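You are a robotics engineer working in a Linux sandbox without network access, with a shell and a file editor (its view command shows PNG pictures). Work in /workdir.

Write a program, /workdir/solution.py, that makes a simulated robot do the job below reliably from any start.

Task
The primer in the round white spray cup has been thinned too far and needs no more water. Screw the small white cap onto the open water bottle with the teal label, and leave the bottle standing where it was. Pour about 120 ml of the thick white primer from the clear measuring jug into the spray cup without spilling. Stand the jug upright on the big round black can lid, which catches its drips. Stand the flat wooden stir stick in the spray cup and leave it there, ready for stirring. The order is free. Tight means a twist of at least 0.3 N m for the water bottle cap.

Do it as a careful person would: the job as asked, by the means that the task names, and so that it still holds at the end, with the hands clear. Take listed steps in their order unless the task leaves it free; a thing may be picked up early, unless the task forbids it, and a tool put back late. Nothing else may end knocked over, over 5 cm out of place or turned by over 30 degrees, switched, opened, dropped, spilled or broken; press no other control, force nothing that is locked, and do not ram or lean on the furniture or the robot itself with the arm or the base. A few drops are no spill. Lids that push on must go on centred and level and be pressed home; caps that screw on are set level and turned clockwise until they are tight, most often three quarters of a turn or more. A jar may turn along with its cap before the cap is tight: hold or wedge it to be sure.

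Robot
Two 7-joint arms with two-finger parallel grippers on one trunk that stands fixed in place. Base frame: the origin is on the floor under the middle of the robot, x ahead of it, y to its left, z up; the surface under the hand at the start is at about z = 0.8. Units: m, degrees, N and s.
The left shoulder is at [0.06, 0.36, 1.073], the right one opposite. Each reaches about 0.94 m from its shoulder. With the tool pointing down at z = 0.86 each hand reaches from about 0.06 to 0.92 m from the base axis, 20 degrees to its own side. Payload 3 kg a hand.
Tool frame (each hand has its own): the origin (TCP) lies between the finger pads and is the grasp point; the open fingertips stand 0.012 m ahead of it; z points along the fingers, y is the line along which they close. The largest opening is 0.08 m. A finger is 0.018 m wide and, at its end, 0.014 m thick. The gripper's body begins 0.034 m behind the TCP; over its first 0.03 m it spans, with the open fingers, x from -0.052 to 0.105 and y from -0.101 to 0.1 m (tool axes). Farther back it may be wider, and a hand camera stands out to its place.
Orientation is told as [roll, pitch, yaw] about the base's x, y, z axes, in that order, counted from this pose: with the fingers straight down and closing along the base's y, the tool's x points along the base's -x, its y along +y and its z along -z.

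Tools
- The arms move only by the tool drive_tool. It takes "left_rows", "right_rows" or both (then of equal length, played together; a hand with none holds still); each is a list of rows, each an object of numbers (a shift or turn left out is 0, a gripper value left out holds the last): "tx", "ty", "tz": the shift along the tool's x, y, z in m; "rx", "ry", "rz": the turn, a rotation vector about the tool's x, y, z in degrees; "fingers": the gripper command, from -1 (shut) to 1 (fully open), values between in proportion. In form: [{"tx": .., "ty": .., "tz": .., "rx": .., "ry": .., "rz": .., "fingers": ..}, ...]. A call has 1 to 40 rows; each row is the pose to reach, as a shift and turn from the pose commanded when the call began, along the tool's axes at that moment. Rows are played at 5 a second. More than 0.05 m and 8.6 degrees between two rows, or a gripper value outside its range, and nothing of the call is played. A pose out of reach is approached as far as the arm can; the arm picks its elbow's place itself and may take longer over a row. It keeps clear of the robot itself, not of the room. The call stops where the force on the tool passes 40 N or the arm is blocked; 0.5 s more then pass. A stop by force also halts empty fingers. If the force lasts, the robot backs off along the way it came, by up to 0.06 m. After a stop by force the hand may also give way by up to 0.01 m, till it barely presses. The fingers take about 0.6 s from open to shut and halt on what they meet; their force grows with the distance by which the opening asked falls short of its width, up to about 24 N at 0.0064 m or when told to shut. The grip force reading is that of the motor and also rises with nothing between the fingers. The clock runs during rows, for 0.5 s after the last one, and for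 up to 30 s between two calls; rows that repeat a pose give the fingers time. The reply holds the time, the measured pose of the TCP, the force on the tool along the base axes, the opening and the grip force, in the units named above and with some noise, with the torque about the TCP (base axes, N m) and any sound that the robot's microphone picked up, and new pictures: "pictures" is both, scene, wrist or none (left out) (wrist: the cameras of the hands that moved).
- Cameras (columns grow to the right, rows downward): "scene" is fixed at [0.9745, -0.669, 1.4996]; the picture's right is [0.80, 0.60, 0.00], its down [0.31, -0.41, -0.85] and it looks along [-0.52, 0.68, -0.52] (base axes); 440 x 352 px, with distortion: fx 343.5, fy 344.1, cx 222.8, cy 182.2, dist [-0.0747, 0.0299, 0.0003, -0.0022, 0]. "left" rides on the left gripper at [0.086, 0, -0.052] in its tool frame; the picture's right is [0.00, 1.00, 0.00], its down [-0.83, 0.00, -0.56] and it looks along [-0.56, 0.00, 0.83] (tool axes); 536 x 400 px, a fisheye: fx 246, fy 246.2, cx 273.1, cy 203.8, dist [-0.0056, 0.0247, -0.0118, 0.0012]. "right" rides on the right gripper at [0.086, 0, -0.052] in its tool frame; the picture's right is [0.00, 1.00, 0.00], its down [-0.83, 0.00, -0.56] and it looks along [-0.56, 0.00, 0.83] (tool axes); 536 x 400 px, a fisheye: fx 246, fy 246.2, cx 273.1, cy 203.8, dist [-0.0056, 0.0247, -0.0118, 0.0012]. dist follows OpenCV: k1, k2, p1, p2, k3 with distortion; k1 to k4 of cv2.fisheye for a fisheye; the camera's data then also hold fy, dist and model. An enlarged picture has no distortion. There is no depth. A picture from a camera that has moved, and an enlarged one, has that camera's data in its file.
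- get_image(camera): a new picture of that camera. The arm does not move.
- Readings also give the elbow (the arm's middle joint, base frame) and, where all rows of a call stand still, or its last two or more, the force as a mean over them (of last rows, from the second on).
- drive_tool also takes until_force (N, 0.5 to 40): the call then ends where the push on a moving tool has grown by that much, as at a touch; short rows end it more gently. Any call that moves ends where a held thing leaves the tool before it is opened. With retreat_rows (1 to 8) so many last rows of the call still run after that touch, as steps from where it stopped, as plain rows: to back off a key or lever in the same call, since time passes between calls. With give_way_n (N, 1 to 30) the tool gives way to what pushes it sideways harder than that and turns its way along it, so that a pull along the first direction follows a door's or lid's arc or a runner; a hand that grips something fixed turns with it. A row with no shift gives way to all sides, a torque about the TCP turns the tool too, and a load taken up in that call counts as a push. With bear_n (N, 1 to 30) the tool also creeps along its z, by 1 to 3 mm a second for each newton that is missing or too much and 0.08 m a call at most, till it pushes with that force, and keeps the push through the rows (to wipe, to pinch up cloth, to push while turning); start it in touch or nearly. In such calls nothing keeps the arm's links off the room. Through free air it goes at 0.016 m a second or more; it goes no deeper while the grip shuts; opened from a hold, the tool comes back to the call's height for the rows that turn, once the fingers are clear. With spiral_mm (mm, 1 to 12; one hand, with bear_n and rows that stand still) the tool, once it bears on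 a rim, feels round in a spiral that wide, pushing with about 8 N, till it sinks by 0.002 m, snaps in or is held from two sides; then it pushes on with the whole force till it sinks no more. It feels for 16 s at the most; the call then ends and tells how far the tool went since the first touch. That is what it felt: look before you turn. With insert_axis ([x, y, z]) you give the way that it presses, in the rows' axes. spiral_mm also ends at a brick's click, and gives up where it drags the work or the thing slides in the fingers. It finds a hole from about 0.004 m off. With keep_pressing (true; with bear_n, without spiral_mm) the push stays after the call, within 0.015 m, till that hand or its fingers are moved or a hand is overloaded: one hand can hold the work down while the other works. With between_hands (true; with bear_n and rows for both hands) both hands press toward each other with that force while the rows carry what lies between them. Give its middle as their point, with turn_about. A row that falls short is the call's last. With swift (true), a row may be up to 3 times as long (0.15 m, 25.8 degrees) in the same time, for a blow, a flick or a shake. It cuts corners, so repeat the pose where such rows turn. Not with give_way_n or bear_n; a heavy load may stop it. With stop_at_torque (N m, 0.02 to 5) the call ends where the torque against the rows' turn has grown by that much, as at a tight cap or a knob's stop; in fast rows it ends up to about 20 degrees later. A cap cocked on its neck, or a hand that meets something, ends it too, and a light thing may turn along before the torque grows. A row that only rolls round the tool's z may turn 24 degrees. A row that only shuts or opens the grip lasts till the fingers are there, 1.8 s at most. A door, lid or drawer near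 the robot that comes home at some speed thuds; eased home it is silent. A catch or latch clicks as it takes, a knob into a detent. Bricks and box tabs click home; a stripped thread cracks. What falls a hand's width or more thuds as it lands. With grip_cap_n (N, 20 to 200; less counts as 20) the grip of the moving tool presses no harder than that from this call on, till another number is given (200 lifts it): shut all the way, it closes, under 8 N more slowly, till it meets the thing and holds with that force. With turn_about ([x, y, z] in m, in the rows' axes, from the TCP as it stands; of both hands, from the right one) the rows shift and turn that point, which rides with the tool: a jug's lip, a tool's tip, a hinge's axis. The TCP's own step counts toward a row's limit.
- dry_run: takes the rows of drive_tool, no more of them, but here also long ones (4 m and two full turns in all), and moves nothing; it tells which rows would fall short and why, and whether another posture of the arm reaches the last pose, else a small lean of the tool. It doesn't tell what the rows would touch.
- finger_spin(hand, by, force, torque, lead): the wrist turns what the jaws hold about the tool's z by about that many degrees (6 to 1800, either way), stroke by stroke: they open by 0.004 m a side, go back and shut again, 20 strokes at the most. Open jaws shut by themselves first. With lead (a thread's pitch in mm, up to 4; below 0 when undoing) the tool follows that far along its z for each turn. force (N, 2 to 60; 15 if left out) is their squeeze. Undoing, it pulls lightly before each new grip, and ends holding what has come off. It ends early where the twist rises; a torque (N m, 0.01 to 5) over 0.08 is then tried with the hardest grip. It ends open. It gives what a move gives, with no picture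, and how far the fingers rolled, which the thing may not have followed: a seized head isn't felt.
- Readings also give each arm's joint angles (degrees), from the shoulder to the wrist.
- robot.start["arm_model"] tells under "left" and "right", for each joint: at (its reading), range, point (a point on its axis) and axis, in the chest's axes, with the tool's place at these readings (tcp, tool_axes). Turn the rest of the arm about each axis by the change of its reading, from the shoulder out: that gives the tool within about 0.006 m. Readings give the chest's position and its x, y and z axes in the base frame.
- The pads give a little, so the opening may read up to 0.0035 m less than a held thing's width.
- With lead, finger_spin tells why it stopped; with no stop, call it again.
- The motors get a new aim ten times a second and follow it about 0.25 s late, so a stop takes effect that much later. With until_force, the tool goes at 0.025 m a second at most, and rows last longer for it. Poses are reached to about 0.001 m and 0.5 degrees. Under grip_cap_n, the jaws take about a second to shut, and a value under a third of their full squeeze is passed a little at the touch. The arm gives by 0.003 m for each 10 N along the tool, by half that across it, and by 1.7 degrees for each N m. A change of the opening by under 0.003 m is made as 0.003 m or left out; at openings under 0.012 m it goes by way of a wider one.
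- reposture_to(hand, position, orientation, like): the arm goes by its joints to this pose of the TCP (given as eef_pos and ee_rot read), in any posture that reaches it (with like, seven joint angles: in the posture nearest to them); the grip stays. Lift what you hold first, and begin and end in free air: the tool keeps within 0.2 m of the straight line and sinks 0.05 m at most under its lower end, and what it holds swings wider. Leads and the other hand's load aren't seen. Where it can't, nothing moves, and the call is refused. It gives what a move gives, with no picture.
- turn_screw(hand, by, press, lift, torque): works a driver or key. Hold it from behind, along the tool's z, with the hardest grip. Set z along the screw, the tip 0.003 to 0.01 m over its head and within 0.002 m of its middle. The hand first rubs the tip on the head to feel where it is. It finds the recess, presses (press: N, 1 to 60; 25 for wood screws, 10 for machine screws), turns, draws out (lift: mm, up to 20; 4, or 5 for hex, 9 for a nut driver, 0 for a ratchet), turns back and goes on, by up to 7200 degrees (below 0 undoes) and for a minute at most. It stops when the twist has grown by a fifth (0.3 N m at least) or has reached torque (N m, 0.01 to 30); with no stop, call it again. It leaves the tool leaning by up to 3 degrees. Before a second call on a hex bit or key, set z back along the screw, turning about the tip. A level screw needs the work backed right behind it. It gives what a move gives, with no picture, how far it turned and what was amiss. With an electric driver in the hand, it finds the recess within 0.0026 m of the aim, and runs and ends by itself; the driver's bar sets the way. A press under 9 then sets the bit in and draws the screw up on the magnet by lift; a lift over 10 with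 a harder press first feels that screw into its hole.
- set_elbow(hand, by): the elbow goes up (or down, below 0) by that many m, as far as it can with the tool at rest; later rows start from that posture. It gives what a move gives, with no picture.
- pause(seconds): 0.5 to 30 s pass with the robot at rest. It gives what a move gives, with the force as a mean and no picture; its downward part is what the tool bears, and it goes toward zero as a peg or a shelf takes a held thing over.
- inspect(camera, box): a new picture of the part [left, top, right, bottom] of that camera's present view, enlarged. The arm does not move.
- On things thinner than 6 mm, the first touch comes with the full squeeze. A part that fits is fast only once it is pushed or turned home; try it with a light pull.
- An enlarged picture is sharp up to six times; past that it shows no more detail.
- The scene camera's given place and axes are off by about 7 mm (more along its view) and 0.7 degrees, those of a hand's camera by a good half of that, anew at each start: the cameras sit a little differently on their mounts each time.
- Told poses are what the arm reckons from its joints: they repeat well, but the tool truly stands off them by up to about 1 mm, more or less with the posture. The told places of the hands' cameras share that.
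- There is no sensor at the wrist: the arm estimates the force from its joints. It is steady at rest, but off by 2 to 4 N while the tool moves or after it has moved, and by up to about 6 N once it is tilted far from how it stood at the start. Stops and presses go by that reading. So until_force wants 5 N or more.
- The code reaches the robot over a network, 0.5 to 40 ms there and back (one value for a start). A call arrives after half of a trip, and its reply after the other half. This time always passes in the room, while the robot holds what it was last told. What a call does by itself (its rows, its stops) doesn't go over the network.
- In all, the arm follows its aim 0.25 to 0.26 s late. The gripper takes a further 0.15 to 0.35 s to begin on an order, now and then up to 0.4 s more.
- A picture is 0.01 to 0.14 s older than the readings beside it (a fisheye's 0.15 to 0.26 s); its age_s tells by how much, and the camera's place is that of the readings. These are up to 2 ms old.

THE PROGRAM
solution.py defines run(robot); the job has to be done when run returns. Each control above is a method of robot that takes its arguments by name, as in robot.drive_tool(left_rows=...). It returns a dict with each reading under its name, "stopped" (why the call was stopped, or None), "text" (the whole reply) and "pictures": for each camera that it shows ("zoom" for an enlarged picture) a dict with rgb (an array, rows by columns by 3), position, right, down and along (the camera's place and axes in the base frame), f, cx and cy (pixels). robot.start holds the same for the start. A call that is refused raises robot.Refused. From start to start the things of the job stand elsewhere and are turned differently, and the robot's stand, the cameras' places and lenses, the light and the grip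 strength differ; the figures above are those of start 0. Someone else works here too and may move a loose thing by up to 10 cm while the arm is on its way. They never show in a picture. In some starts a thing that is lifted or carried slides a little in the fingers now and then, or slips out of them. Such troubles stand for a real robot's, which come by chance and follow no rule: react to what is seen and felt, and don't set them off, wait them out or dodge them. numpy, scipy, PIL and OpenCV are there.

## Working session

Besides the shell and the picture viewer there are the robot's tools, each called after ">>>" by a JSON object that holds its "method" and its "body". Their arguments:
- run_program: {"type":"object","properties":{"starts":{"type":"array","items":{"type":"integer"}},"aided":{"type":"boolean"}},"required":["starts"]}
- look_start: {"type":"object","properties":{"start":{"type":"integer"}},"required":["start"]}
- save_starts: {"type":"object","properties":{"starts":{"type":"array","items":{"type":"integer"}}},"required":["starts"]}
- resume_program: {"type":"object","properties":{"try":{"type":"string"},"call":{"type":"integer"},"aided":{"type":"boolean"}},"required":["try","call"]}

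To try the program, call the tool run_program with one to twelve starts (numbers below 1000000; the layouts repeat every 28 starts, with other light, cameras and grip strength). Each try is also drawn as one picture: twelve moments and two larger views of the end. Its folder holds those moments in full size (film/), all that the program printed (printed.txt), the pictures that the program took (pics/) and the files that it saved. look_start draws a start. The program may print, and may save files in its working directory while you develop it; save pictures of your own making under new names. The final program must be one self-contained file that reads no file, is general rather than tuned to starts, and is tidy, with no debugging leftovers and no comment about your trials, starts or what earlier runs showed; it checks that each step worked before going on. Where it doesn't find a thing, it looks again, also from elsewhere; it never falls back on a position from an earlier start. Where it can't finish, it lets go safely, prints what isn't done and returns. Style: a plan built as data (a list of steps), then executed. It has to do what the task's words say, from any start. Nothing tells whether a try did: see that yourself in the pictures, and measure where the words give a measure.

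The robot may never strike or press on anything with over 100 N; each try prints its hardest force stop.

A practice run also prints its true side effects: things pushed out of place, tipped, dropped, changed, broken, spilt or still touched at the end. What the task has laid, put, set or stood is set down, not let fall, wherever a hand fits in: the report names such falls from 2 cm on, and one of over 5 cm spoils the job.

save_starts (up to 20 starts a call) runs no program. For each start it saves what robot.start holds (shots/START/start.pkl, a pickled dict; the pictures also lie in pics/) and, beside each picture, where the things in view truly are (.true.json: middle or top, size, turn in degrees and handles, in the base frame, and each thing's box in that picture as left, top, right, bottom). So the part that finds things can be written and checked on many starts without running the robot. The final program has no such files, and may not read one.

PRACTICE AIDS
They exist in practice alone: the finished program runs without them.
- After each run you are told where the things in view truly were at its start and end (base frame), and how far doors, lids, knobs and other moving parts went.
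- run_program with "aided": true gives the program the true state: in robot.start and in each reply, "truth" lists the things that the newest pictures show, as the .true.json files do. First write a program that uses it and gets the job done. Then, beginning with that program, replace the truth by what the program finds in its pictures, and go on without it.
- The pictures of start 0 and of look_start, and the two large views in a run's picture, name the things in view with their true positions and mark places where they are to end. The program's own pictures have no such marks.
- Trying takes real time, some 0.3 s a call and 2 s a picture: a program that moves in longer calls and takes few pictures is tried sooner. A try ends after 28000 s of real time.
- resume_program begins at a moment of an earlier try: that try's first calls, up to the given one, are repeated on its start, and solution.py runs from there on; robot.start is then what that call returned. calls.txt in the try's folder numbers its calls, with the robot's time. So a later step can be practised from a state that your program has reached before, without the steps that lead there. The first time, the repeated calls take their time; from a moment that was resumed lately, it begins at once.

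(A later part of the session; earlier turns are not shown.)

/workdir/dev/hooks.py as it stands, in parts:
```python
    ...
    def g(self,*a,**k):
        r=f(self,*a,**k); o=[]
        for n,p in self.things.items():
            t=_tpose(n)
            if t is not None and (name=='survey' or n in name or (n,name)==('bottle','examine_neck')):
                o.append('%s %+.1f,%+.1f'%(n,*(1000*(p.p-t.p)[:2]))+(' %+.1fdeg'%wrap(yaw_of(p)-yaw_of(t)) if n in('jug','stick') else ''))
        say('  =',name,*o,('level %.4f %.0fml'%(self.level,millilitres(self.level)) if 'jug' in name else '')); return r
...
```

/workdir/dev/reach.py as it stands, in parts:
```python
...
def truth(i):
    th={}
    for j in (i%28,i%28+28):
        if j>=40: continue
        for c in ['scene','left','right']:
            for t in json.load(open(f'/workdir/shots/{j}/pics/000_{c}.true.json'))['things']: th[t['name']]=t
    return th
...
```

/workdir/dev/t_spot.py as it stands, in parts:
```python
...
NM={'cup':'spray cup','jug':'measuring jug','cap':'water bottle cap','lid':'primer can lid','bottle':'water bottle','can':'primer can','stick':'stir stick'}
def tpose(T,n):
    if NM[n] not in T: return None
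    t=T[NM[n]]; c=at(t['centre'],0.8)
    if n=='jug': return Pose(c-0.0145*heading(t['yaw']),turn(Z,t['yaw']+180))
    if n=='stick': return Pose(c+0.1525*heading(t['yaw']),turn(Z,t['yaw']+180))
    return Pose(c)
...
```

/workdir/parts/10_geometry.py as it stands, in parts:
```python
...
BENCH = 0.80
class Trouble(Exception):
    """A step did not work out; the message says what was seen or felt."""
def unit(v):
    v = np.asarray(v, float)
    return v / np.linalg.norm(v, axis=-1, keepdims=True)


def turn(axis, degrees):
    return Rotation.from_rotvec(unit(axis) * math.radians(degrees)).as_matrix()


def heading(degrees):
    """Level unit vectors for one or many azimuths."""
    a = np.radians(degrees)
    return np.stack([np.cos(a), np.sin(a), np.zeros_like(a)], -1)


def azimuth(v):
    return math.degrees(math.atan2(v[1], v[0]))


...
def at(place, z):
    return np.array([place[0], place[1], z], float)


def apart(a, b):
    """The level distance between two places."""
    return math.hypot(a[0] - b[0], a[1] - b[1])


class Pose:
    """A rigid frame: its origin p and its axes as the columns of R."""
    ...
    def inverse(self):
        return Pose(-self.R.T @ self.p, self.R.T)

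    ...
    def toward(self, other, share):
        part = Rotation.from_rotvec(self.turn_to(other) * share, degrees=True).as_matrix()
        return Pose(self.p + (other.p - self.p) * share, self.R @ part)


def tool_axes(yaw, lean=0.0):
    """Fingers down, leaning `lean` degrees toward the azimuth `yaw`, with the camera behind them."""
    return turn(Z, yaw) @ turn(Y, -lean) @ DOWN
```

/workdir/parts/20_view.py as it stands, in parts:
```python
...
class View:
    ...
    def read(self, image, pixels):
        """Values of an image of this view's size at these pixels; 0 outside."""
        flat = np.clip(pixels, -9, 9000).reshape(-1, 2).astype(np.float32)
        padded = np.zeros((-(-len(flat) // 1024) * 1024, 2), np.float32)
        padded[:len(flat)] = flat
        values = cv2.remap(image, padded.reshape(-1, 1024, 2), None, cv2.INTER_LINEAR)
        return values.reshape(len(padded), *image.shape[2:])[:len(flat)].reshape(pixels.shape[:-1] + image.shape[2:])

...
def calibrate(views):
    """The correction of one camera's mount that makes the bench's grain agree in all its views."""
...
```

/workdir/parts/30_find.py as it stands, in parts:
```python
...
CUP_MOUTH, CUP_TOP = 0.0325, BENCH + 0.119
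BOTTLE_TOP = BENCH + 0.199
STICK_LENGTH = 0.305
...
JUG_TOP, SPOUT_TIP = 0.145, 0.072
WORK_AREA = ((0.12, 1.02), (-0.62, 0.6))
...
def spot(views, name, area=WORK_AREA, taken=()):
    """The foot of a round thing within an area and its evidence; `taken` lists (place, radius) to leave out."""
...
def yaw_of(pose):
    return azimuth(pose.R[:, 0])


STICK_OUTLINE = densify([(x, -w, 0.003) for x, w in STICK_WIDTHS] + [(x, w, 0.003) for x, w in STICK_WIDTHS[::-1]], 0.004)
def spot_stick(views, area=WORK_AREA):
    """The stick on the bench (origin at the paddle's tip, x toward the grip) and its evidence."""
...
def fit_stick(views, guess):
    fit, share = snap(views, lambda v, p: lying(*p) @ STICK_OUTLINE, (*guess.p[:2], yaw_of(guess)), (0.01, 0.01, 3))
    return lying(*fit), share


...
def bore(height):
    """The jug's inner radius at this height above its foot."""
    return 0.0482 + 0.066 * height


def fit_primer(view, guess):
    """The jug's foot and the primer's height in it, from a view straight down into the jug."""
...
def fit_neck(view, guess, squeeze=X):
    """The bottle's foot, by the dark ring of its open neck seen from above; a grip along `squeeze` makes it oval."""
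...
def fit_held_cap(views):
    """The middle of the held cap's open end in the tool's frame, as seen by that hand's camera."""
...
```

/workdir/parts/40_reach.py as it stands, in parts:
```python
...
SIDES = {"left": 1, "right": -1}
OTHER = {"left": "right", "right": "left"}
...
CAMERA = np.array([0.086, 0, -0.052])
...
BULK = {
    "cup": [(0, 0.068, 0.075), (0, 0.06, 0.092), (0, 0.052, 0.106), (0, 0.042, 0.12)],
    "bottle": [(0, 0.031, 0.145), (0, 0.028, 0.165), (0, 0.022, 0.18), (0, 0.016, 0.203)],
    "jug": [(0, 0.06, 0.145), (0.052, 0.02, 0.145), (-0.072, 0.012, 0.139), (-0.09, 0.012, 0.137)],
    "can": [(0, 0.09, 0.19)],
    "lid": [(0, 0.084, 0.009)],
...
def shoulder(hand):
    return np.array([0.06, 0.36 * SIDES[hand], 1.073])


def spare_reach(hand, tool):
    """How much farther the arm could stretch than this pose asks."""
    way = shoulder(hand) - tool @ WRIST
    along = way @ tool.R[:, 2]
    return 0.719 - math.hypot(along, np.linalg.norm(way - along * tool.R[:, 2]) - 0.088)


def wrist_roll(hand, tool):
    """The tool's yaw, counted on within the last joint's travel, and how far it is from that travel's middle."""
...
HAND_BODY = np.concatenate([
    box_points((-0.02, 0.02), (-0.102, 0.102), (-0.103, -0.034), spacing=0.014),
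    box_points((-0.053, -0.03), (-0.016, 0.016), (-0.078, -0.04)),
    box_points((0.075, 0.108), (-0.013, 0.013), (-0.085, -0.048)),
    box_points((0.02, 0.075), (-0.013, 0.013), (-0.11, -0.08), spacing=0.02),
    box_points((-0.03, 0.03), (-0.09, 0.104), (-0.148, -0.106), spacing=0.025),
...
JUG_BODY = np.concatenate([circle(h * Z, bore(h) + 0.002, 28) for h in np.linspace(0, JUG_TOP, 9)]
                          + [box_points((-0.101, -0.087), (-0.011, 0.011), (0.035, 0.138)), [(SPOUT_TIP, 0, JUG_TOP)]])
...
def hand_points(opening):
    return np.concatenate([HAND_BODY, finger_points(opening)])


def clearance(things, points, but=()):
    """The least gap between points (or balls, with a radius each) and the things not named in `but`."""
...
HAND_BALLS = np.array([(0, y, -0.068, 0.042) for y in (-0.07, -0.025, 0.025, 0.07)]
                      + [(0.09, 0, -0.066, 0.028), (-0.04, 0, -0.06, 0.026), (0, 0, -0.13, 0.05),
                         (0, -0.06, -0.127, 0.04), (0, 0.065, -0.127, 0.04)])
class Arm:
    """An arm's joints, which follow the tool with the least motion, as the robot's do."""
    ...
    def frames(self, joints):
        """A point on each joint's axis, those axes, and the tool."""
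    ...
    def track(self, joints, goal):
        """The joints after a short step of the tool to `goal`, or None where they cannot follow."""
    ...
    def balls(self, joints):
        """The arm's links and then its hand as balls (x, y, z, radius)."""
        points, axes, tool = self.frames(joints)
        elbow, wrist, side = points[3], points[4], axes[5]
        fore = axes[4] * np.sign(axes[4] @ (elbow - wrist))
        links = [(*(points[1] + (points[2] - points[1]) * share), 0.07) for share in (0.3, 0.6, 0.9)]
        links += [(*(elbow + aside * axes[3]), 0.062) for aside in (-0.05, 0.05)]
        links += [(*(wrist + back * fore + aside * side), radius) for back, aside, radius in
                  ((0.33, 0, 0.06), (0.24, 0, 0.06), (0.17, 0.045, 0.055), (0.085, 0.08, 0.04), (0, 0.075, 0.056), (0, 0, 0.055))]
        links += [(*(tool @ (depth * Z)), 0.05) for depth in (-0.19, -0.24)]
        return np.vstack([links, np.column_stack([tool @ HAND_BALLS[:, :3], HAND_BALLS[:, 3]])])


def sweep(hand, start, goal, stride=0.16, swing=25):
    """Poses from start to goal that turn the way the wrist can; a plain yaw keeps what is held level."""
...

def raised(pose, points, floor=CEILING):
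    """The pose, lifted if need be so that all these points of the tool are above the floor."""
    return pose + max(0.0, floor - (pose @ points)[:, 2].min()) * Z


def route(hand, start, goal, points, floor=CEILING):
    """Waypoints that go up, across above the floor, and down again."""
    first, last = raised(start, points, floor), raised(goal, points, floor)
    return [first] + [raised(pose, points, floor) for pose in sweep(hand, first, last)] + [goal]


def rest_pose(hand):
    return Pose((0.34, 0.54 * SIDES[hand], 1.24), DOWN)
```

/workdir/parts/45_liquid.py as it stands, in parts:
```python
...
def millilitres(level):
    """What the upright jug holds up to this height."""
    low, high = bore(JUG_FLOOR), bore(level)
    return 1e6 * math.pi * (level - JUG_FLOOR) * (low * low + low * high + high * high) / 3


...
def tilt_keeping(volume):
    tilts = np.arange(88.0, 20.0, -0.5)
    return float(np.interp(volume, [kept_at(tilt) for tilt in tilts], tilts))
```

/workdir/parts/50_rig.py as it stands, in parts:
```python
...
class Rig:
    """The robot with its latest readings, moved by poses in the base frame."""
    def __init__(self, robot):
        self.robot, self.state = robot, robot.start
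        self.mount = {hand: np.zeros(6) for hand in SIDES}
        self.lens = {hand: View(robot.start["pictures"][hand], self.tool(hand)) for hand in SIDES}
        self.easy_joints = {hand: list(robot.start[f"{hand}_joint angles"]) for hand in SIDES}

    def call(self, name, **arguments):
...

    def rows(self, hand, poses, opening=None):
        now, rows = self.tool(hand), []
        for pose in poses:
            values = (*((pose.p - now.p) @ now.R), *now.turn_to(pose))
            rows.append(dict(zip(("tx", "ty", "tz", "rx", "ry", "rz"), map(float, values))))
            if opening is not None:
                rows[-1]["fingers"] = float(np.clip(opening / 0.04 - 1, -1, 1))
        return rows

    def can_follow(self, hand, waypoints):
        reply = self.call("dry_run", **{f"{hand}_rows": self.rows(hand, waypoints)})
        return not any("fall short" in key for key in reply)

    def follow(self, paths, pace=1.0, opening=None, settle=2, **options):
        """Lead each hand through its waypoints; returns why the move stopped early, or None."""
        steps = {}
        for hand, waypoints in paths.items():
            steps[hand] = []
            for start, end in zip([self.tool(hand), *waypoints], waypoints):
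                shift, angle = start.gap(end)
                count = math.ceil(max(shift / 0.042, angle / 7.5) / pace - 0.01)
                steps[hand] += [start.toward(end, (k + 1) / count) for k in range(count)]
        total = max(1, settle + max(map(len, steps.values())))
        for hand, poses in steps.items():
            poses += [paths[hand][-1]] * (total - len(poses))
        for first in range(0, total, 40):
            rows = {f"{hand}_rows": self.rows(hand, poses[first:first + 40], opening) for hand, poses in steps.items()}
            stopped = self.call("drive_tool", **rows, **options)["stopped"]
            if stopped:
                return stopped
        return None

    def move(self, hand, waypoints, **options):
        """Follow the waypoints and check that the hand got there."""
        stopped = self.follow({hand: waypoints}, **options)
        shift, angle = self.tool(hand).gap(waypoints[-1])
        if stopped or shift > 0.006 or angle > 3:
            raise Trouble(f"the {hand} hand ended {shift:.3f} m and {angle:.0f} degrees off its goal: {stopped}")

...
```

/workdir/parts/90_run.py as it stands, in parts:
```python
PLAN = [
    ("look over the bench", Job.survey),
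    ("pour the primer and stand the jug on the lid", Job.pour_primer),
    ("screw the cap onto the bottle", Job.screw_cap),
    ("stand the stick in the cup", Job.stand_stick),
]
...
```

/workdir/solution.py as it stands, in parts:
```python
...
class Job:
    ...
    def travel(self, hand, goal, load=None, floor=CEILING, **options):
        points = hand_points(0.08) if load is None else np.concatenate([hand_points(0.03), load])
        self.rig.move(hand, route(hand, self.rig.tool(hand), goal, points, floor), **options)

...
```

View /workdir/dev/v.png

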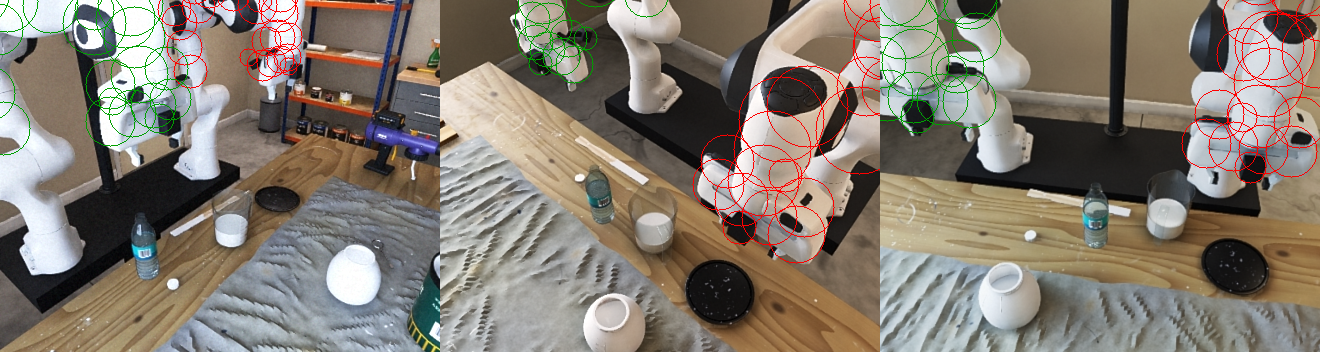

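```bash
cd /workdir; sed -i 's/elbow, wrist, side = points\[3\], points\[4\], axes\[5\]/elbow, wrist, side = points[3], points[4], -axes[5]/' parts/40_reach.py
python - <<'E'
s=open('/workdir/parts/50_rig.py').read()
s=s.replace('''        self.easy_joints = {hand: list(robot.start[f"{hand}_joint angles"]) for hand in SIDES}
''','''        chest = Pose(robot.start["chest position"], np.transpose(robot.start["chest axes"]))
        self.arms = {hand: Arm(robot.start["arm_model"][hand], chest) for hand in SIDES}
''')
s=s.replace('''    def rows(self''','''    def joints(self, hand):
        return np.radians(self.state[f"{hand}_joint angles"])

    def rows(self''')
s=s.replace('''        reply = self.call("dry_run", **{f"{hand}_rows": self.rows(hand, waypoints)})
''','''        reply = self.call("dry_run", **{f"{hand}_rows": self.rows(hand, waypoints[:40])})
''')
s=s.replace('''        steps = {}
        for hand, waypoints in paths.items():
            steps[hand] = []
            for start, end in zip([self.tool(hand), *waypoints], waypoints):
                shift, angle = start.gap(end)
                count = math.ceil(max(shift / 0.042, angle / 7.5) / pace - 0.01)
                steps[hand] += [start.toward(end, (k + 1) / count) for k in range(count)]
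''','''        steps = {hand: paced(self.tool(hand), waypoints, pace) for hand, waypoints in paths.items()}
''')
open('/workdir/parts/50_rig.py','w').write(s)
s=open('/workdir/parts/40_reach.py').read()
s=s.replace('''def raised(''','''def paced(start, waypoints, pace=1.0):
    """The way through the waypoints in steps that fit a row; a lower pace makes them shorter."""
    steps = []
    for here, there in zip([start, *waypoints], waypoints):
        shift, angle = here.gap(there)
        count = math.ceil(max(shift / 0.042, angle / 7.5) / pace - 0.01)
        steps += [here.toward(there, (k + 1) / count) for k in range(count)]
    return steps


def raised(''')
open('/workdir/parts/40_reach.py','w').write(s)
E
cat > parts/60_job.py <<'E'


# ----------------------------------------------------------------------------- the job

PORTION = 120.0                                  # ml
SURVEY = [((0.46, 0.20, 1.14), 0, -34), ((0.60, 0.22, 1.17), 0, 0),       # the left hand's place, yaw and lean
          ((0.50, 0.25, 1.15), -80, 0), ((0.55, 0.25, 1.15), -165, 0)]
LEAST_EVIDENCE = {"cup": 0.42, "jug": 0.5, "lid": 0.45, "bottle": 0.28, "stick": 0.55, "cap": 0.4, "can": 0.12}
FINGERTIP = 0.0128                               # the TCP's height with the fingertips just over a surface
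OPEN_HAND = hand_points(0.08)


def jug_grip(around, lean, flipped):
    """The tool in the jug's frame when it pinches the wall `around` degrees from the handle."""
    out, height = heading(180 + around), JUG_TOP - (0.024 - 0.0003 * abs(lean))
    z = unit(-Z - 0.066 * out)
    y = unit(out - z * (out @ z)) * (-1 if flipped else 1)
    z = turn(y, lean) @ z
    return Pose((bore(height) + 0.001) * out + height * Z, np.column_stack([np.cross(y, z), y, z]))


def pouring(cup, way, tilt, above=0.024):
    """The jug with its spout over the cup's mouth, pointing along the azimuth `way`."""
    spout = Pose(at(cup.p, CUP_TOP + above) + 0.002 * heading(way), turn(Z, way) @ turn(Y, tilt))
    return spout @ Pose((-SPOUT_TIP, 0, -JUG_TOP))


def strain(hand, *tools):
    """A cost that grows as the arm nears its full stretch or the wrist the end of its travel."""
    cost = 0.0
    for tool in tools:
        reach, roll = spare_reach(hand, tool), abs(wrist_roll(hand, tool)[1])
        if reach < 0.004 or roll > 170:
            return math.inf
        cost = max(cost, max(0.0, 1 - reach / 0.07) ** 2 + max(0.0, roll / 110 - 1))
    return cost


def crowding(gap, least, ample):
    """A cost for a clearance: none from `ample` on, unbearable under `least`."""
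    return math.inf if gap < least else max(0.0, (ample - gap) / (ample - least))


class Job:
    def __init__(self, robot):
        self.rig = Rig(robot)
        self.things = {}
        self.level = None
        self.rest_joints = {}

    # ------------------------------------------------------------------------- getting about

    def rehearse(self, hand, waypoints, beside=None):
        """The cost of a way for the arm's links and joints, and the joints at its end.

        `beside` gives the other arm's joints, if they will differ from what they are now.
        """
        arm, joints, trail = self.rig.arms[hand], self.rig.joints(hand), []
        for pose in paced(self.rig.tool(hand), waypoints, 2.0):
            joints = arm.track(joints, pose)
            if joints is None:
                return math.inf, None
            trail.append(joints)
        trail = trail[min(1, len(trail) - 1):] or [joints]
        balls = np.array([arm.balls(step) for step in trail])
        links, balls = balls[:, :-len(HAND_BALLS)].reshape(-1, 4), balls.reshape(-1, 1, 4)
        other = self.rig.arms[OTHER[hand]].balls(self.rig.joints(OTHER[hand]) if beside is None else beside)
        between = np.linalg.norm(balls[..., :3] - other[:, :3], axis=-1) - balls[..., 3] - other[:, 3]
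        room = min(clearance(self.things, links), (links[:, 2] - links[:, 3]).min() - BENCH)
        slack = np.degrees(np.minimum(trail - arm.low, arm.high - trail).min())
        return crowding(room, 0.008, 0.05) + crowding(between.min(), 0.015, 0.07) + crowding(slack, -1, 12), joints

    def choose(self, hand, options, way_of, what, further=None):
        """The best of the options (cost, ...) once its way, `way_of(...)`, has been rehearsed."""
        rehearsed = []
        for cost, *option in sorted(options, key=lambda o: o[0])[:400]:
            if cost == math.inf or (len(rehearsed) >= 3 and cost > sorted(r[0] for r in rehearsed)[0]) or len(rehearsed) > 40:
                break
            extra, joints = self.rehearse(hand, way_of(*option))
            if extra < math.inf and further:
                extra += further(joints)
            if extra < math.inf:
                rehearsed.append((cost + extra, option))
        for _, option in sorted(rehearsed, key=lambda r: r[0])[:12]:
            if self.rig.can_follow(hand, way_of(*option)):
                return option
        raise Trouble(f"the {hand} hand finds no way to {what}")

    def way_to(self, hand, goal, points=OPEN_HAND):
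        return route(hand, self.rig.tool(hand), goal, points)

    def park(self, hand):
        rig, rest = self.rig, rest_pose(hand)
        if apart(rig.tool(hand).p, rest.p) > 0.01:
            rig.move(hand, self.way_to(hand, rest), settle=0)
        if np.degrees(np.abs(rig.joints(hand) - self.rest_joints[hand]).max()) > 25:
            rig.call("reposture_to", hand=hand, position=rest.p.tolist(), orientation=[0, 0, 0],
                     like=np.degrees(self.rest_joints[hand]).tolist())

    # ------------------------------------------------------------------------- looking

    def survey(self):
        rig, views = self.rig, {hand: [] for hand in SIDES}
        for (x, y, z), yaw, lean in SURVEY:
            goals = {hand: Pose((x, side * y, z), tool_axes(side * yaw, lean)) for hand, side in SIDES.items()}
            rig.follow({hand: sweep(hand, rig.tool(hand), goal) for hand, goal in goals.items()},
                       opening=0.08, pictures="wrist")
            for hand in SIDES:
                views[hand].append(rig.view(hand, rig.state["pictures"][hand]))
        rig.follow({hand: sweep(hand, rig.tool(hand), rest_pose(hand)) for hand in SIDES}, settle=0)
        for hand in SIDES:
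            self.rest_joints[hand] = rig.joints(hand)
            rig.mount[hand], agreed = calibrate(views[hand])
        views = views["left"] + views["right"]
        for name in LEAST_EVIDENCE:
            pose, strength = self.search(views, name, ((0.5, 1.3), WORK_AREA[1]) if name == "can" else WORK_AREA)
            if strength >= LEAST_EVIDENCE[name]:
                self.things[name] = pose

    def search(self, views, name, area):
        if name == "stick":
            return spot_stick(views, area)
        taken = [(pose @ (offset * X), radius + 0.01) for other, pose in self.things.items()
                 if other not in (name, "lid" if name == "jug" else None) for offset, radius, _ in BULK[other]]
        return spot(views, name, area, taken)

    def hover(self, hand, place, height, lean=-18):
        """Bring the hand's camera straight above a place."""
        now, options = wrist_roll(hand, self.rig.tool(hand))[0], []
        for yaw in range(0, 360, 15):
            axes = tool_axes(yaw, lean)
            pose = Pose(at(place, height) - axes @ CAMERA, axes)
            options.append((strain(hand, pose) + abs(wrist_roll(hand, pose)[0] - now) / 200, pose))
        pose, = self.choose(hand, options, lambda pose: self.way_to(hand, pose), "look down on its work")
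        self.rig.move(hand, self.way_to(hand, pose))

    def examine_jug(self, hand):
        place = self.things["jug"]
        self.hover(hand, place.p, 1.17)
        view = self.rig.zoom(hand, place.p + 0.13 * Z, 0.098)
        foot, self.level, share = fit_primer(view, place)
        spout, lead = fit_spout(view, foot)
        self.things["jug"] = Pose(foot, turn(Z, spout))

    def examine_cup(self, hand):
        cup = self.things["cup"]
        way = at(cup.p - shoulder(hand), 0)
        place = shoulder(hand) + unit(way) * min(np.linalg.norm(way) - 0.06, 0.72)
        self.rig.move(hand, self.way_to(hand, Pose(at(place, 1.1), tool_axes(azimuth(way)))))
        self.things["cup"], share = fit_round([self.rig.zoom(hand, cup.p + 0.06 * Z, 0.1)], "cup", cup)

    # ------------------------------------------------------------------------- the primer

    def way_to_cup(self, hand, start, grip, way):
        load = np.concatenate([OPEN_HAND, grip.inverse() @ JUG_BODY])
        return route(hand, start, pouring(self.things["cup"], way, 45, 0.06) @ grip, load)

    def plan_pour(self, hand):
        jug, cup = self.things["jug"], self.things["cup"]
        home, fingers, options = azimuth(shoulder(hand) - cup.p), hand_points(0.03), []
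        for around, lean, flipped in itertools.product((26, -26, 36, -36, 50, -50), (0, 12, -12, 22, -22), (False, True)):
            grip = jug_grip(around, lean, flipped)
            grasp = jug @ grip
            cost = (abs(around) / 50 + abs(lean) / 60 + strain(hand, grasp, grasp + 0.23 * Z)
                    + crowding(clearance(self.things, grasp @ fingers, ["jug"]), 0.006, 0.03))
            if cost == math.inf:
                continue
            points = np.concatenate([grip @ HAND_BODY[::3], JUG_BODY[::2]])
            for way in home + np.arange(-90, 91, 15):
                poses = [pouring(cup, way, 45, 0.19), pouring(cup, way, 52), pouring(cup, way, 78)]
                total = cost + strain(hand, *(pose @ grip for pose in poses)) + abs(abs(way - home) - 50) / 200
                if total < math.inf:
                    gap = min(clearance(self.things, pose @ points, ["jug", "cup"]) for pose in poses)
                    options.append((total + crowding(gap, 0.015, 0.06), grip, way))

        def way_of(grip, way):
            return (self.way_to(hand, jug @ grip) + self.way_to_cup(hand, jug @ grip, grip, way)
                    + [pouring(cup, way, tilt) @ grip for tilt in (52, 78)])

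        return self.choose(hand, options, way_of, "pour")

    def take_jug(self, hand, grip):
        rig, grasp = self.rig, self.things["jug"] @ grip
        rig.move(hand, self.way_to(hand, grasp + 0.05 * Z), opening=0.028)
        rig.look(hand)
        rig.move(hand, [grasp], pace=0.3, until_force=8)
        width = rig.grip(hand, 0.0)
        rig.look(hand)
        jug = self.things.pop("jug")
        rig.move(hand, [grasp + 0.03 * Z], pace=0.25)
        rig.look(hand)

    def tip_jug(self, hand, grip, way, volume, tilt):
        rig, cup = self.rig, self.things["cup"]
        ready = tilt_keeping(volume) - 9
        waypoints = self.way_to_cup(hand, rig.tool(hand), grip, way)
        rig.move(hand, waypoints, pace=0.6)
        rig.look(hand), rig.zoom(OTHER[hand], cup.p + 0.15 * Z, 0.2)
        rig.move(hand, [pouring(cup, way, ready) @ grip], pace=0.3)
        rig.move(hand, [pouring(cup, way, t) @ grip for t in np.linspace(ready, tilt, 30)[1:]])
        rig.call("pause", seconds=15)
        rig.look(hand)
        rig.move(hand, [pouring(cup, way, t) @ grip for t in np.linspace(tilt, ready, 8)[1:]])
        rig.call("pause", seconds=4)
        rig.move(hand, waypoints[-1:], pace=0.3, settle=0)

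    def stand_jug(self, hand, grip):
        rig, foot = self.rig, at(self.things["lid"].p, BENCH + 0.008)
        now = wrist_roll(hand, rig.tool(hand))[0]
        points = np.concatenate([grip @ HAND_BODY[::2], JUG_BODY])
        load, options = grip.inverse() @ points, []
        for yaw in range(0, 360, 15):
            jug = Pose(foot, turn(Z, yaw))
            options.append((strain(hand, jug @ grip, jug @ grip + 0.22 * Z) + abs(wrist_roll(hand, jug @ grip)[0] - now) / 200
                            + crowding(clearance(self.things, jug @ points, ["lid", "stick"]), 0.01, 0.06), jug))
        jug, = self.choose(hand, options, lambda jug: self.way_to(hand, jug @ grip, load), "the lid")
        rig.move(hand, self.way_to(hand, jug @ grip + 0.03 * Z, load), pace=0.6)
        rig.look(hand)
        rig.follow({hand: [jug @ grip + -0.012 * Z]}, pace=0.05, until_force=5)
        rig.grip(hand, 0.028)
        rig.move(hand, [rig.tool(hand) + 0.06 * Z], pace=0.4, settle=0)
        self.things["jug"] = jug

    def pour_primer(self):
        hand = min(SIDES, key=lambda h: apart(shoulder(h), self.things["cup"].p))
        self.examine_cup(hand)
        self.examine_jug(hand)
        volume = millilitres(self.level)
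        grip, way = self.plan_pour(hand)
        self.take_jug(hand, grip)
        tilt = tilt_keeping(volume - PORTION + 10)
        self.tip_jug(hand, grip, way, volume, tilt)
        self.stand_jug(hand, grip)
        self.examine_jug(hand)
        print(f"poured {volume - millilitres(self.level):.0f} ml of {volume:.0f} at {tilt:.1f}")
        self.park(hand)

    # ------------------------------------------------------------------------- the cap

    def examine_cap(self, hand):
        cap = self.things["cap"]
        self.hover(hand, cap.p, 1.12)
        self.things["cap"], share = fit_round([self.rig.zoom(hand, cap.p, 0.04)], "cap", cap)

    def examine_neck(self, hand):
        bottle = self.things["bottle"]
        self.hover(hand, bottle.p, 1.125)
        view = self.rig.zoom(hand, at(bottle.p, BOTTLE_TOP), 0.03)
        self.things["bottle"], share = fit_neck(view, bottle, unit(at(self.rig.tool(OTHER[hand]).R[:, 1], 0)))

    def take_cap(self, hand):
        rig, cap = self.rig, self.things["cap"]
        now, points, options = wrist_roll(hand, rig.tool(hand))[0], hand_points(0.046), []
        for yaw, lean in itertools.product(range(0, 360, 15), (0, 8, -8, 15, -15, -25)):
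            grasp = Pose(cap.p + (FINGERTIP + 0.0001 * abs(lean)) * Z, tool_axes(yaw, lean))
            gap = min(clearance(self.things, (grasp + up * Z) @ points, ["cap"]) for up in (0, 0.05))
            options.append((2 * bool(lean) + abs(lean) / 30 + strain(hand, grasp) + crowding(gap, 0.004, 0.025)
                            + abs(wrist_roll(hand, grasp)[0] - now) / 400, grasp, lean))
        grasp, lean = self.choose(hand, options, lambda grasp, _: self.way_to(hand, grasp), "the cap")
        rig.move(hand, self.way_to(hand, grasp + 0.03 * Z), opening=0.046)
        rig.zoom(hand, cap.p, 0.04)
        rig.move(hand, [grasp], pace=0.15, until_force=8)
        width = rig.grip(hand, 0.0)
        self.cap_offset, share = fit_held_cap([rig.zoom(hand, grasp @ (0.008 * Z), 0.025)])
        del self.things["cap"]
        return lean

    def move_cap_clear(self, hand):
        rig, grasp = self.rig, self.rig.tool(hand)
        points, options = hand_points(0.046), []
        for way, far in itertools.product(range(0, 360, 20), (0.04, 0.07, 0.1)):
            goal = grasp + far * heading(way)
            level = Pose(goal.p, tool_axes(wrist_roll(hand, goal)[0]))
            gap = min(clearance(self.things, grasp.toward(goal, share) @ points) for share in (0.3, 0.6, 1))
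            room = clearance(self.things, np.array([at(goal.p, BENCH)]), ["stick"])
            if grasp.p[0] - 0.03 < goal.p[0] < grasp.p[0] + 0.04:
                options.append((10 * (0.3 * far - min(room, 0.14)) + crowding(gap, 0.004, 0.02), goal, level))
        goal, level = self.choose(hand, options, lambda goal, level: [goal, level], "a free place for the cap")
        rig.move(hand, [grasp + 0.008 * Z, goal + 0.008 * Z, goal + 0.0005 * Z], pace=0.3)
        rig.grip(hand, 0.046)
        self.things["cap"] = Pose(at(goal.p, BENCH))

    def screwing_pose(self, hand):
        neck = at(self.things["bottle"].p, BOTTLE_TOP + 0.0078)
        return Pose(neck, tool_axes(azimuth(neck - shoulder(hand)) - 45 * SIDES[hand]))

    def hold_bottle(self, hand):
        rig, bottle = self.rig, self.things["bottle"]
        out, options = azimuth(bottle.p - shoulder(hand)), []
        for off, (lean, roll, height) in itertools.product(range(-80, 81, 10), ((76, 0, 0.905), (86, 180, 0.89))):
            grasp = Pose(at(bottle.p, height) - 0.005 * heading(out + off), tool_axes(out + off, lean) @ turn(Z, roll))
            before = grasp + -0.06 * heading(out + off)
            gap = min(clearance(self.things, pose @ OPEN_HAND, ["bottle"]) for pose in (grasp, before))
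            options.append((strain(hand, grasp, before) + crowding(gap, 0.012, 0.05) + roll / 360, grasp, before))
        screwing = self.screwing_pose(OTHER[hand])
        turning = self.way_to(OTHER[hand], screwing) + [screwing @ Pose(R=turn(Z, a)) for a in (60, 0, -60)]
        grasp, before = self.choose(hand, options, lambda grasp, before: self.way_to(hand, before) + [grasp],
                                    "hold the bottle", lambda joints: self.rehearse(OTHER[hand], turning, joints)[0])
        rig.move(hand, self.way_to(hand, before), opening=0.08)
        rig.look(hand)
        rig.move(hand, [grasp], pace=0.2, until_force=8)
        width = rig.grip(hand, 0.056)
        return before

    def screw_cap(self):
        rig, hand, holder = self.rig, "right", "left"
        self.examine_neck(hand)
        self.examine_cap(hand)
        if self.take_cap(hand):
            self.move_cap_clear(hand)
            self.examine_cap(hand)
            self.take_cap(hand)
        self.park(hand)
        before = self.hold_bottle(holder)
        self.examine_neck(hand)
        offset, share = fit_held_cap([rig.zoom(hand, rig.tool(hand) @ (0.008 * Z), 0.025)])
        seat = self.screwing_pose(hand)
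        seat = seat @ Pose((0, -self.cap_offset[1], 0))
        rig.move(hand, sweep(hand, rig.tool(hand), seat + 0.04 * Z) + [seat + 0.018 * Z], pace=0.5)
        rig.follow({hand: [seat + -0.004 * Z]}, pace=0.04, until_force=5)
        offset2, share2 = fit_held_cap([rig.zoom(hand, rig.tool(hand) @ (0.008 * Z), 0.025)])
        first = rig.tool(hand).p - seat.p
        reply = rig.call("drive_tool", **{f"{hand}_rows": [{"tz": 0.0}] * 3}, bear_n=8, spiral_mm=4)
        print("cap", np.round(self.cap_offset * 1000, 1), np.round(offset * 1000, 1), round(share, 2), np.round(offset2 * 1000, 1), round(share2, 2),
              "touch", np.round(first * 1000, 1), "spiral", np.round((rig.tool(hand).p - seat.p) * 1000, 1), reply["stopped"])
        rig.grip(holder, 0.048)
        reply = rig.call("finger_spin", hand=hand, by=540, force=24, torque=0.45, lead=3)
        print(reply["fingers rolled"], reply["stopped"])
        rig.move(hand, [rig.tool(hand) + 0.04 * Z], pace=0.4)
        rig.zoom(hand, at(self.things["bottle"].p, BOTTLE_TOP), 0.03)
        self.park(hand)
        for opening in (0.056, 0.06, 0.064, 0.08):
            rig.grip(holder, opening)
        rig.move(holder, [before], pace=0.3, settle=0)
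        self.park(holder)

    # ------------------------------------------------------------------------- the stick

    def examine_stick(self, hand):
        stick = self.things["stick"]
        middle = stick @ (STICK_LENGTH / 2 * X)
        self.hover(hand, middle, 1.14, -28)
        self.things["stick"], share = fit_stick([self.rig.zoom(hand, middle, 0.17)], stick)

    def plan_stick(self, hand):
        stick, cup = self.things["stick"], self.things["cup"]
        out, points, options = azimuth(cup.p - shoulder(hand)), hand_points(0.044), []
        for along, yaw in itertools.product((0.195, 0.242, 0.285), (180, 0)):
            grip = Pose((along, 0, FINGERTIP), tool_axes(yaw))
            grasp = stick @ grip
            cost = (abs(along - 0.2) * 5 + strain(hand, grasp)
                    + crowding(clearance(self.things, grasp @ points, ["stick"]), 0.004, 0.025))
            for off, lean in itertools.product(range(-90, 91, 15), (5, -5)) if cost < math.inf else ():
                tip = at(cup.p, BENCH + 0.008) + 0.0028 * lean * heading(out + off)
                stood = Pose(tip, turn(Z, out + off) @ turn(Y, lean - 90))
                tool = stood @ grip
                gap = min(clearance(self.things, pose @ points) for pose in (tool, tool @ Pose(-0.07 * Z)))
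                options.append((cost + strain(hand, tool, tool + 0.22 * Z) + 0.2 * (lean < 0) + crowding(gap, 0.012, 0.04),
                                grip, stood))

        def way_of(grip, stood):
            return self.way_to(hand, stick @ grip) + self.way_into_cup(hand, stick @ grip, grip, stood)

        return self.choose(hand, options, way_of, "stand the stick")

    def way_into_cup(self, hand, start, grip, stood):
        centred = Pose(at(self.things["cup"].p, stood.p[2]), stood.R) @ grip
        load = np.concatenate([OPEN_HAND, grip.inverse() @ STICK_OUTLINE])
        return route(hand, start, centred + 0.14 * Z, load) + [centred + 0.03 * Z, stood @ grip + 0.012 * Z]

    def stand_stick(self):
        rig = self.rig
        for hand in sorted(SIDES, key=lambda h: apart(shoulder(h), self.things["cup"].p)):
            try:
                self.plan_stick(hand)
                break
            except Trouble:
                continue
        self.examine_cup(hand)
        self.examine_stick(hand)
        stick = self.things["stick"]
        grip, stood = self.plan_stick(hand)
        rig.move(hand, self.way_to(hand, stick @ grip + 0.03 * Z), opening=0.044)
        rig.look(hand)
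        rig.move(hand, [stick @ grip], pace=0.15, until_force=8)
        width = rig.grip(hand, 0.0)
        rig.look(hand)
        del self.things["stick"]
        waypoints = self.way_into_cup(hand, rig.tool(hand), grip, stood)
        rig.move(hand, waypoints[:-2], pace=0.8)
        rig.look(hand), rig.zoom(OTHER[hand], self.things["cup"].p + 0.2 * Z, 0.2)
        rig.move(hand, waypoints[-2:], pace=0.3, until_force=8)
        rig.follow({hand: [stood @ grip + -0.008 * Z]}, pace=0.04, until_force=5)
        rig.grip(hand, 0.06)
        rig.move(hand, [rig.tool(hand) @ Pose(-0.07 * Z)], pace=0.3)
        rig.look(hand)
        print(tt("stick", "cup"))
E
cat > dev/t_plan.py <<'E'
# offline planning test with a fake rig that tracks by the arm model
exec(open('/workdir/dev/t_spot.py').read().split("if __name__")[0])
from reach import truth
class FakeRig(Rig):
    def __init__(s,S):
        chest=Pose(S['chest position'],np.transpose(S['chest axes'])); s.arms={h:Arm(S['arm_model'][h],chest) for h in SIDES}
        s.q={h:np.radians(S[h+'_joint angles']) for h in SIDES}; s.state={}; s.w={h:0.08 for h in SIDES}; s.mount={h:np.zeros(6) for h in SIDES}
    def tool(s,h): return s.arms[h].frames(s.q[h])[2]
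    def joints(s,h): return s.q[h]
    def opening(s,h): return s.w[h]
    def can_follow(s,h,w): return True
    def follow(s,paths,pace=1,opening=None,settle=2,**o):
        for h,w in paths.items():
            for p in paced(s.tool(h),w):
                q=s.arms[h].track(s.q[h],p)
                if q is None: return 'short'
                s.q[h]=q
    def call(s,name,**a):
        if name=='reposture_to': s.q[a['hand']]=np.radians(a['like'])
        return {'stopped':None,'fingers rolled':0}
    def grip(s,h,o): return 0.03
    def look(s,h): pass
    def zoom(s,*a): pass
def tt(*a): return ''
fit_round=lambda v,n,g:(g,1); fit_primer=lambda v,g:(g.p,0.047,1); fit_neck=lambda v,g,s=0:(g,1); fit_stick=lambda v,g:(g,1); fit_held_cap=lambda v:(np.array([0,0,.0128]),1)
def fakejob(i):
    S=pickle.load(open(f'shots/{i}/start.pkl','rb')); T=truth(i); j=Job.__new__(Job); j.rig=FakeRig(S); j.rest_joints={}
    j.things={n:tpose(T,n) for n in NM if NM[n] in T}
    j.things['cap']=j.things['lid']+(-0.01,-0.53,0)
    for h in SIDES:
        j.rig.follow({h:sweep(h,j.rig.tool(h),rest_pose(h))}); j.rest_joints[h]=j.rig.q[h]
    return j
_ch=Job.choose; OUT=[]
def choose(self,hand,options,way_of,what,further=None):
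    t0=time.time(); o=_ch(self,hand,options,way_of,what,further); c=[x[0] for x in options if x[1] is o[0] and all(a is b or np.isscalar(a) and a==b for a,b in zip(x[1:],o))][0]
    r=self.rehearse(hand,way_of(*o))[0]
    if 'look' not in what: OUT.append('%s[%s] %.1f+%.1f %.0fs'%(what[-9:],hand[0],c,r,time.time()-t0))
    return o
Job.choose=choose
_print=print
if __name__=='__main__':
  for i in map(int,sys.argv[1:]):
    j=fakejob(i); OUT.clear(); print=lambda *a:None
    fit_spout=lambda v,f:(yaw_of(j.things['jug']),1)
    for title,step in PLAN[1:]:
        try: step(j)
        except Trouble as e:
            OUT.append('FAIL '+str(e)); 
            for h in SIDES: j.rig.q[h]=j.rest_joints[h]
    print=_print; print(i,' | '.join(OUT),flush=True)
E
export OMP_NUM_THREADS=1 OPENBLAS_NUM_THREADS=1; python dev/t_plan.py $(seq 0 2 27) > /tmp/a.txt 2>&1 & python dev/t_plan.py $(seq 1 2 27) > /tmp/b.txt 2>&1; wait; sort -n /tmp/a.txt /tmp/b.txt
```

```text
0 pour[l] 1.6+0.0 0s | the lid[l] 0.0+0.0 0s | the cap[r] 3.4+0.9 0s | FAIL the right hand finds no way to a free place for the cap | the stick[l] 0.2+0.0 0s | the stick[l] 0.2+0.0 0s
1 pour[r] 0.5+0.0 0s | the lid[r] 0.6+0.0 0s | the cap[r] 0.3+0.9 0s | he bottle[l] 0.0+0.8 0s | the stick[r] 0.2+0.0 0s | the stick[r] 0.2+0.0 0s
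2 pour[r] 1.2+0.0 0s | the lid[r] 0.0+0.0 0s | the cap[r] 3.7+0.0 0s | r the cap[r] -1.1+0.5 0s | the cap[r] 0.0+0.5 0s | he bottle[l] 0.0+0.6 0s | the stick[r] 0.4+0.0 0s | the stick[r] 0.4+0.0 0s
3 pour[l] 0.5+0.0 0s | the lid[l] 0.0+0.0 0s | the cap[r] 0.0+0.0 0s | he bottle[l] 0.6+0.0 0s | the stick[l] 0.4+0.0 0s | the stick[l] 0.4+0.0 0s
4 pour[r] 0.5+0.0 0s | the lid[r] 0.3+0.0 0s | the cap[r] 0.1+0.5 0s | he bottle[l] 0.0+0.3 0s | the stick[l] 0.4+0.1 0s | the stick[l] 0.4+0.2 0s
5 pour[r] 0.5+0.0 0s | the lid[r] 0.0+0.0 0s | the cap[r] 0.1+0.8 0s | he bottle[l] 0.9+0.0 0s | the stick[r] 0.5+0.9 0s | the stick[r] 0.5+0.9 0s
6 pour[r] 0.6+0.0 0s | the lid[r] 1.1+0.0 0s | the cap[r] 0.1+0.0 0s | he bottle[l] 0.2+0.1 0s | the stick[r] 0.4+0.0 0s | the stick[r] 0.4+0.0 0s
7 pour[r] 0.8+0.0 0s | the lid[r] 0.2+0.0 0s | the cap[r] 3.5+0.1 0s | r the cap[r] -1.0+0.0 0s | the cap[r] 0.0+0.0 0s | he bottle[l] 0.8+0.0 0s | the stick[r] 0.4+0.0 0s | the stick[r] 0.4+0.0 0s
8 pour[r] 0.5+0.0 0s | FAIL the right hand finds no way to the lid | the cap[r] 0.0+0.0 0s | he bottle[l] 0.0+0.1 1s | the stick[r] 0.3+0.3 1s | the stick[r] 0.3+0.3 1s
9 pour[l] 0.6+0.0 0s | the lid[l] 0.0+0.0 0s | the cap[r] 0.4+1.4 0s | he bottle[l] 0.5+0.0 0s | the stick[l] 0.2+0.0 0s | the stick[l] 0.2+0.0 0s
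10 pour[l] 0.5+0.0 0s | the lid[l] 0.0+0.0 0s | the cap[r] 0.4+0.4 0s | he bottle[l] 0.5+0.4 0s | the stick[l] 0.2+0.0 0s | the stick[l] 0.2+0.0 0s
11 pour[r] 0.7+0.0 0s | the lid[r] 0.0+0.0 0s | the cap[r] 0.1+0.8 0s | he bottle[l] 0.8+0.0 0s | the stick[r] 0.4+0.0 0s | the stick[r] 0.4+0.0 0s
12 pour[l] 0.5+0.0 0s | the lid[l] 0.0+0.0 0s | the cap[r] 0.2+0.0 0s | he bottle[l] 0.9+0.0 0s | the stick[l] 0.2+0.0 0s | the stick[l] 0.2+0.0 0s
13 pour[l] 1.0+0.0 0s | the lid[l] 0.2+0.0 0s | the cap[r] 0.1+0.3 0s | he bottle[l] 0.0+0.0 0s | the stick[l] 0.2+0.0 0s | the stick[l] 0.2+0.0 0s
14 pour[r] 1.9+0.0 0s | the lid[r] 0.0+0.0 0s | the cap[r] 0.6+0.9 0s | he bottle[l] 0.0+0.2 0s | the stick[r] 0.2+0.0 0s | the stick[r] 0.2+0.0 0s
15 pour[r] 0.5+0.0 0s | the lid[r] 1.4+0.0 0s | FAIL the right hand ended 0.187 m and 0 degrees off its goal: short | the cap[r] 3.0+0.3 0s | r the cap[r] -1.1+0.7 0s | the cap[r] 0.0+0.6 0s | he bottle[l] 0.0+0.8 0s | the stick[r] 0.4+0.0 0s | the stick[r] 0.4+0.0 0s
16 pour[r] 1.1+0.0 0s | the lid[r] 0.0+0.0 0s | the cap[r] 3.1+0.3 0s | r the cap[r] -1.1+0.8 0s | the cap[r] 0.0+0.6 0s | he bottle[l] 0.5+0.0 0s | the stick[r] 0.7+0.0 0s | the stick[r] 0.7+0.0 0s
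17 pour[l] 0.5+0.0 0s | the lid[l] 0.0+0.0 0s | the cap[r] 3.6+0.2 0s | r the cap[r] -0.9+0.1 0s | the cap[r] 0.0+0.1 0s | he bottle[l] 0.1+0.6 1s | the stick[l] 0.9+0.0 0s | the stick[l] 0.9+0.0 0s
18 pour[r] 0.5+0.0 0s | the lid[r] 0.1+0.0 0s | the cap[r] 0.0+0.7 0s | he bottle[l] 0.0+0.5 0s | the stick[r] 0.2+0.9 1s | the stick[r] 0.2+0.9 1s
19 pour[l] 0.5+0.0 0s | the lid[l] 0.0+0.0 0s | the cap[r] 3.9+1.5 0s | r the cap[r] -1.0+0.0 0s | the cap[r] 0.5+0.9 0s | he bottle[l] 0.0+0.0 0s | the stick[l] 0.2+0.0 0s | the stick[l] 0.2+0.0 0s
20 pour[l] 0.5+0.0 0s | the lid[l] 0.0+0.0 0s | the cap[r] 3.4+0.3 0s | r the cap[r] -0.8+0.0 0s | the cap[r] 0.0+0.1 0s | he bottle[l] 0.1+0.7 0s | the stick[l] 0.4+0.0 0s | the stick[l] 0.4+0.0 0s
21 pour[l] 1.8+0.0 0s | the lid[l] 0.0+0.0 0s | the cap[r] 0.1+0.0 0s | he bottle[l] 0.8+0.0 0s | the stick[l] 0.5+0.0 0s | the stick[l] 0.5+0.0 0s
22 pour[l] 0.6+0.0 0s | the lid[l] 0.0+0.0 0s | the cap[r] 0.1+0.0 0s | he bottle[l] 0.7+0.0 0s | the stick[l] 0.2+0.0 0s | the stick[l] 0.2+0.0 0s
23 pour[l] 0.7+0.0 0s | the lid[l] 0.0+0.0 0s | the cap[r] 0.1+0.0 0s | he bottle[l] 0.0+0.4 0s | the stick[l] 0.2+0.0 0s | the stick[l] 0.2+0.0 0s
24 pour[l] 0.9+0.0 0s | the lid[l] 0.2+0.0 0s | the cap[r] 3.5+0.7 0s | r the cap[r] -0.2+0.5 0s | the cap[r] 0.1+0.6 0s | he bottle[l] 0.0+1.0 0s | the stick[l] 0.2+0.0 0s | the stick[l] 0.2+0.0 0s
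25 pour[r] 0.8+0.0 0s | the lid[r] 0.0+0.0 0s | the cap[r] 3.3+0.0 0s | r the cap[r] -1.1+0.0 0s | the cap[r] 0.0+0.0 0s | he bottle[l] 0.1+0.9 1s | the stick[r] 0.2+0.0 0s | the stick[r] 0.2+0.0 0s
26 pour[r] 1.1+0.0 0s | the lid[r] 1.2+0.6 0s | the cap[r] 0.1+0.0 0s | he bottle[l] 0.0+0.1 0s | the stick[r] 0.4+0.1 0s | the stick[r] 0.4+0.1 0s
27 pour[l] 1.2+0.0 0s | the lid[l] 0.0+0.0 0s | the cap[r] 0.8+0.6 0s | he bottle[l] 0.6+0.1 0s | the stick[l] 0.2+0.0 0s | the stick[l] 0.2+0.0 0s
```

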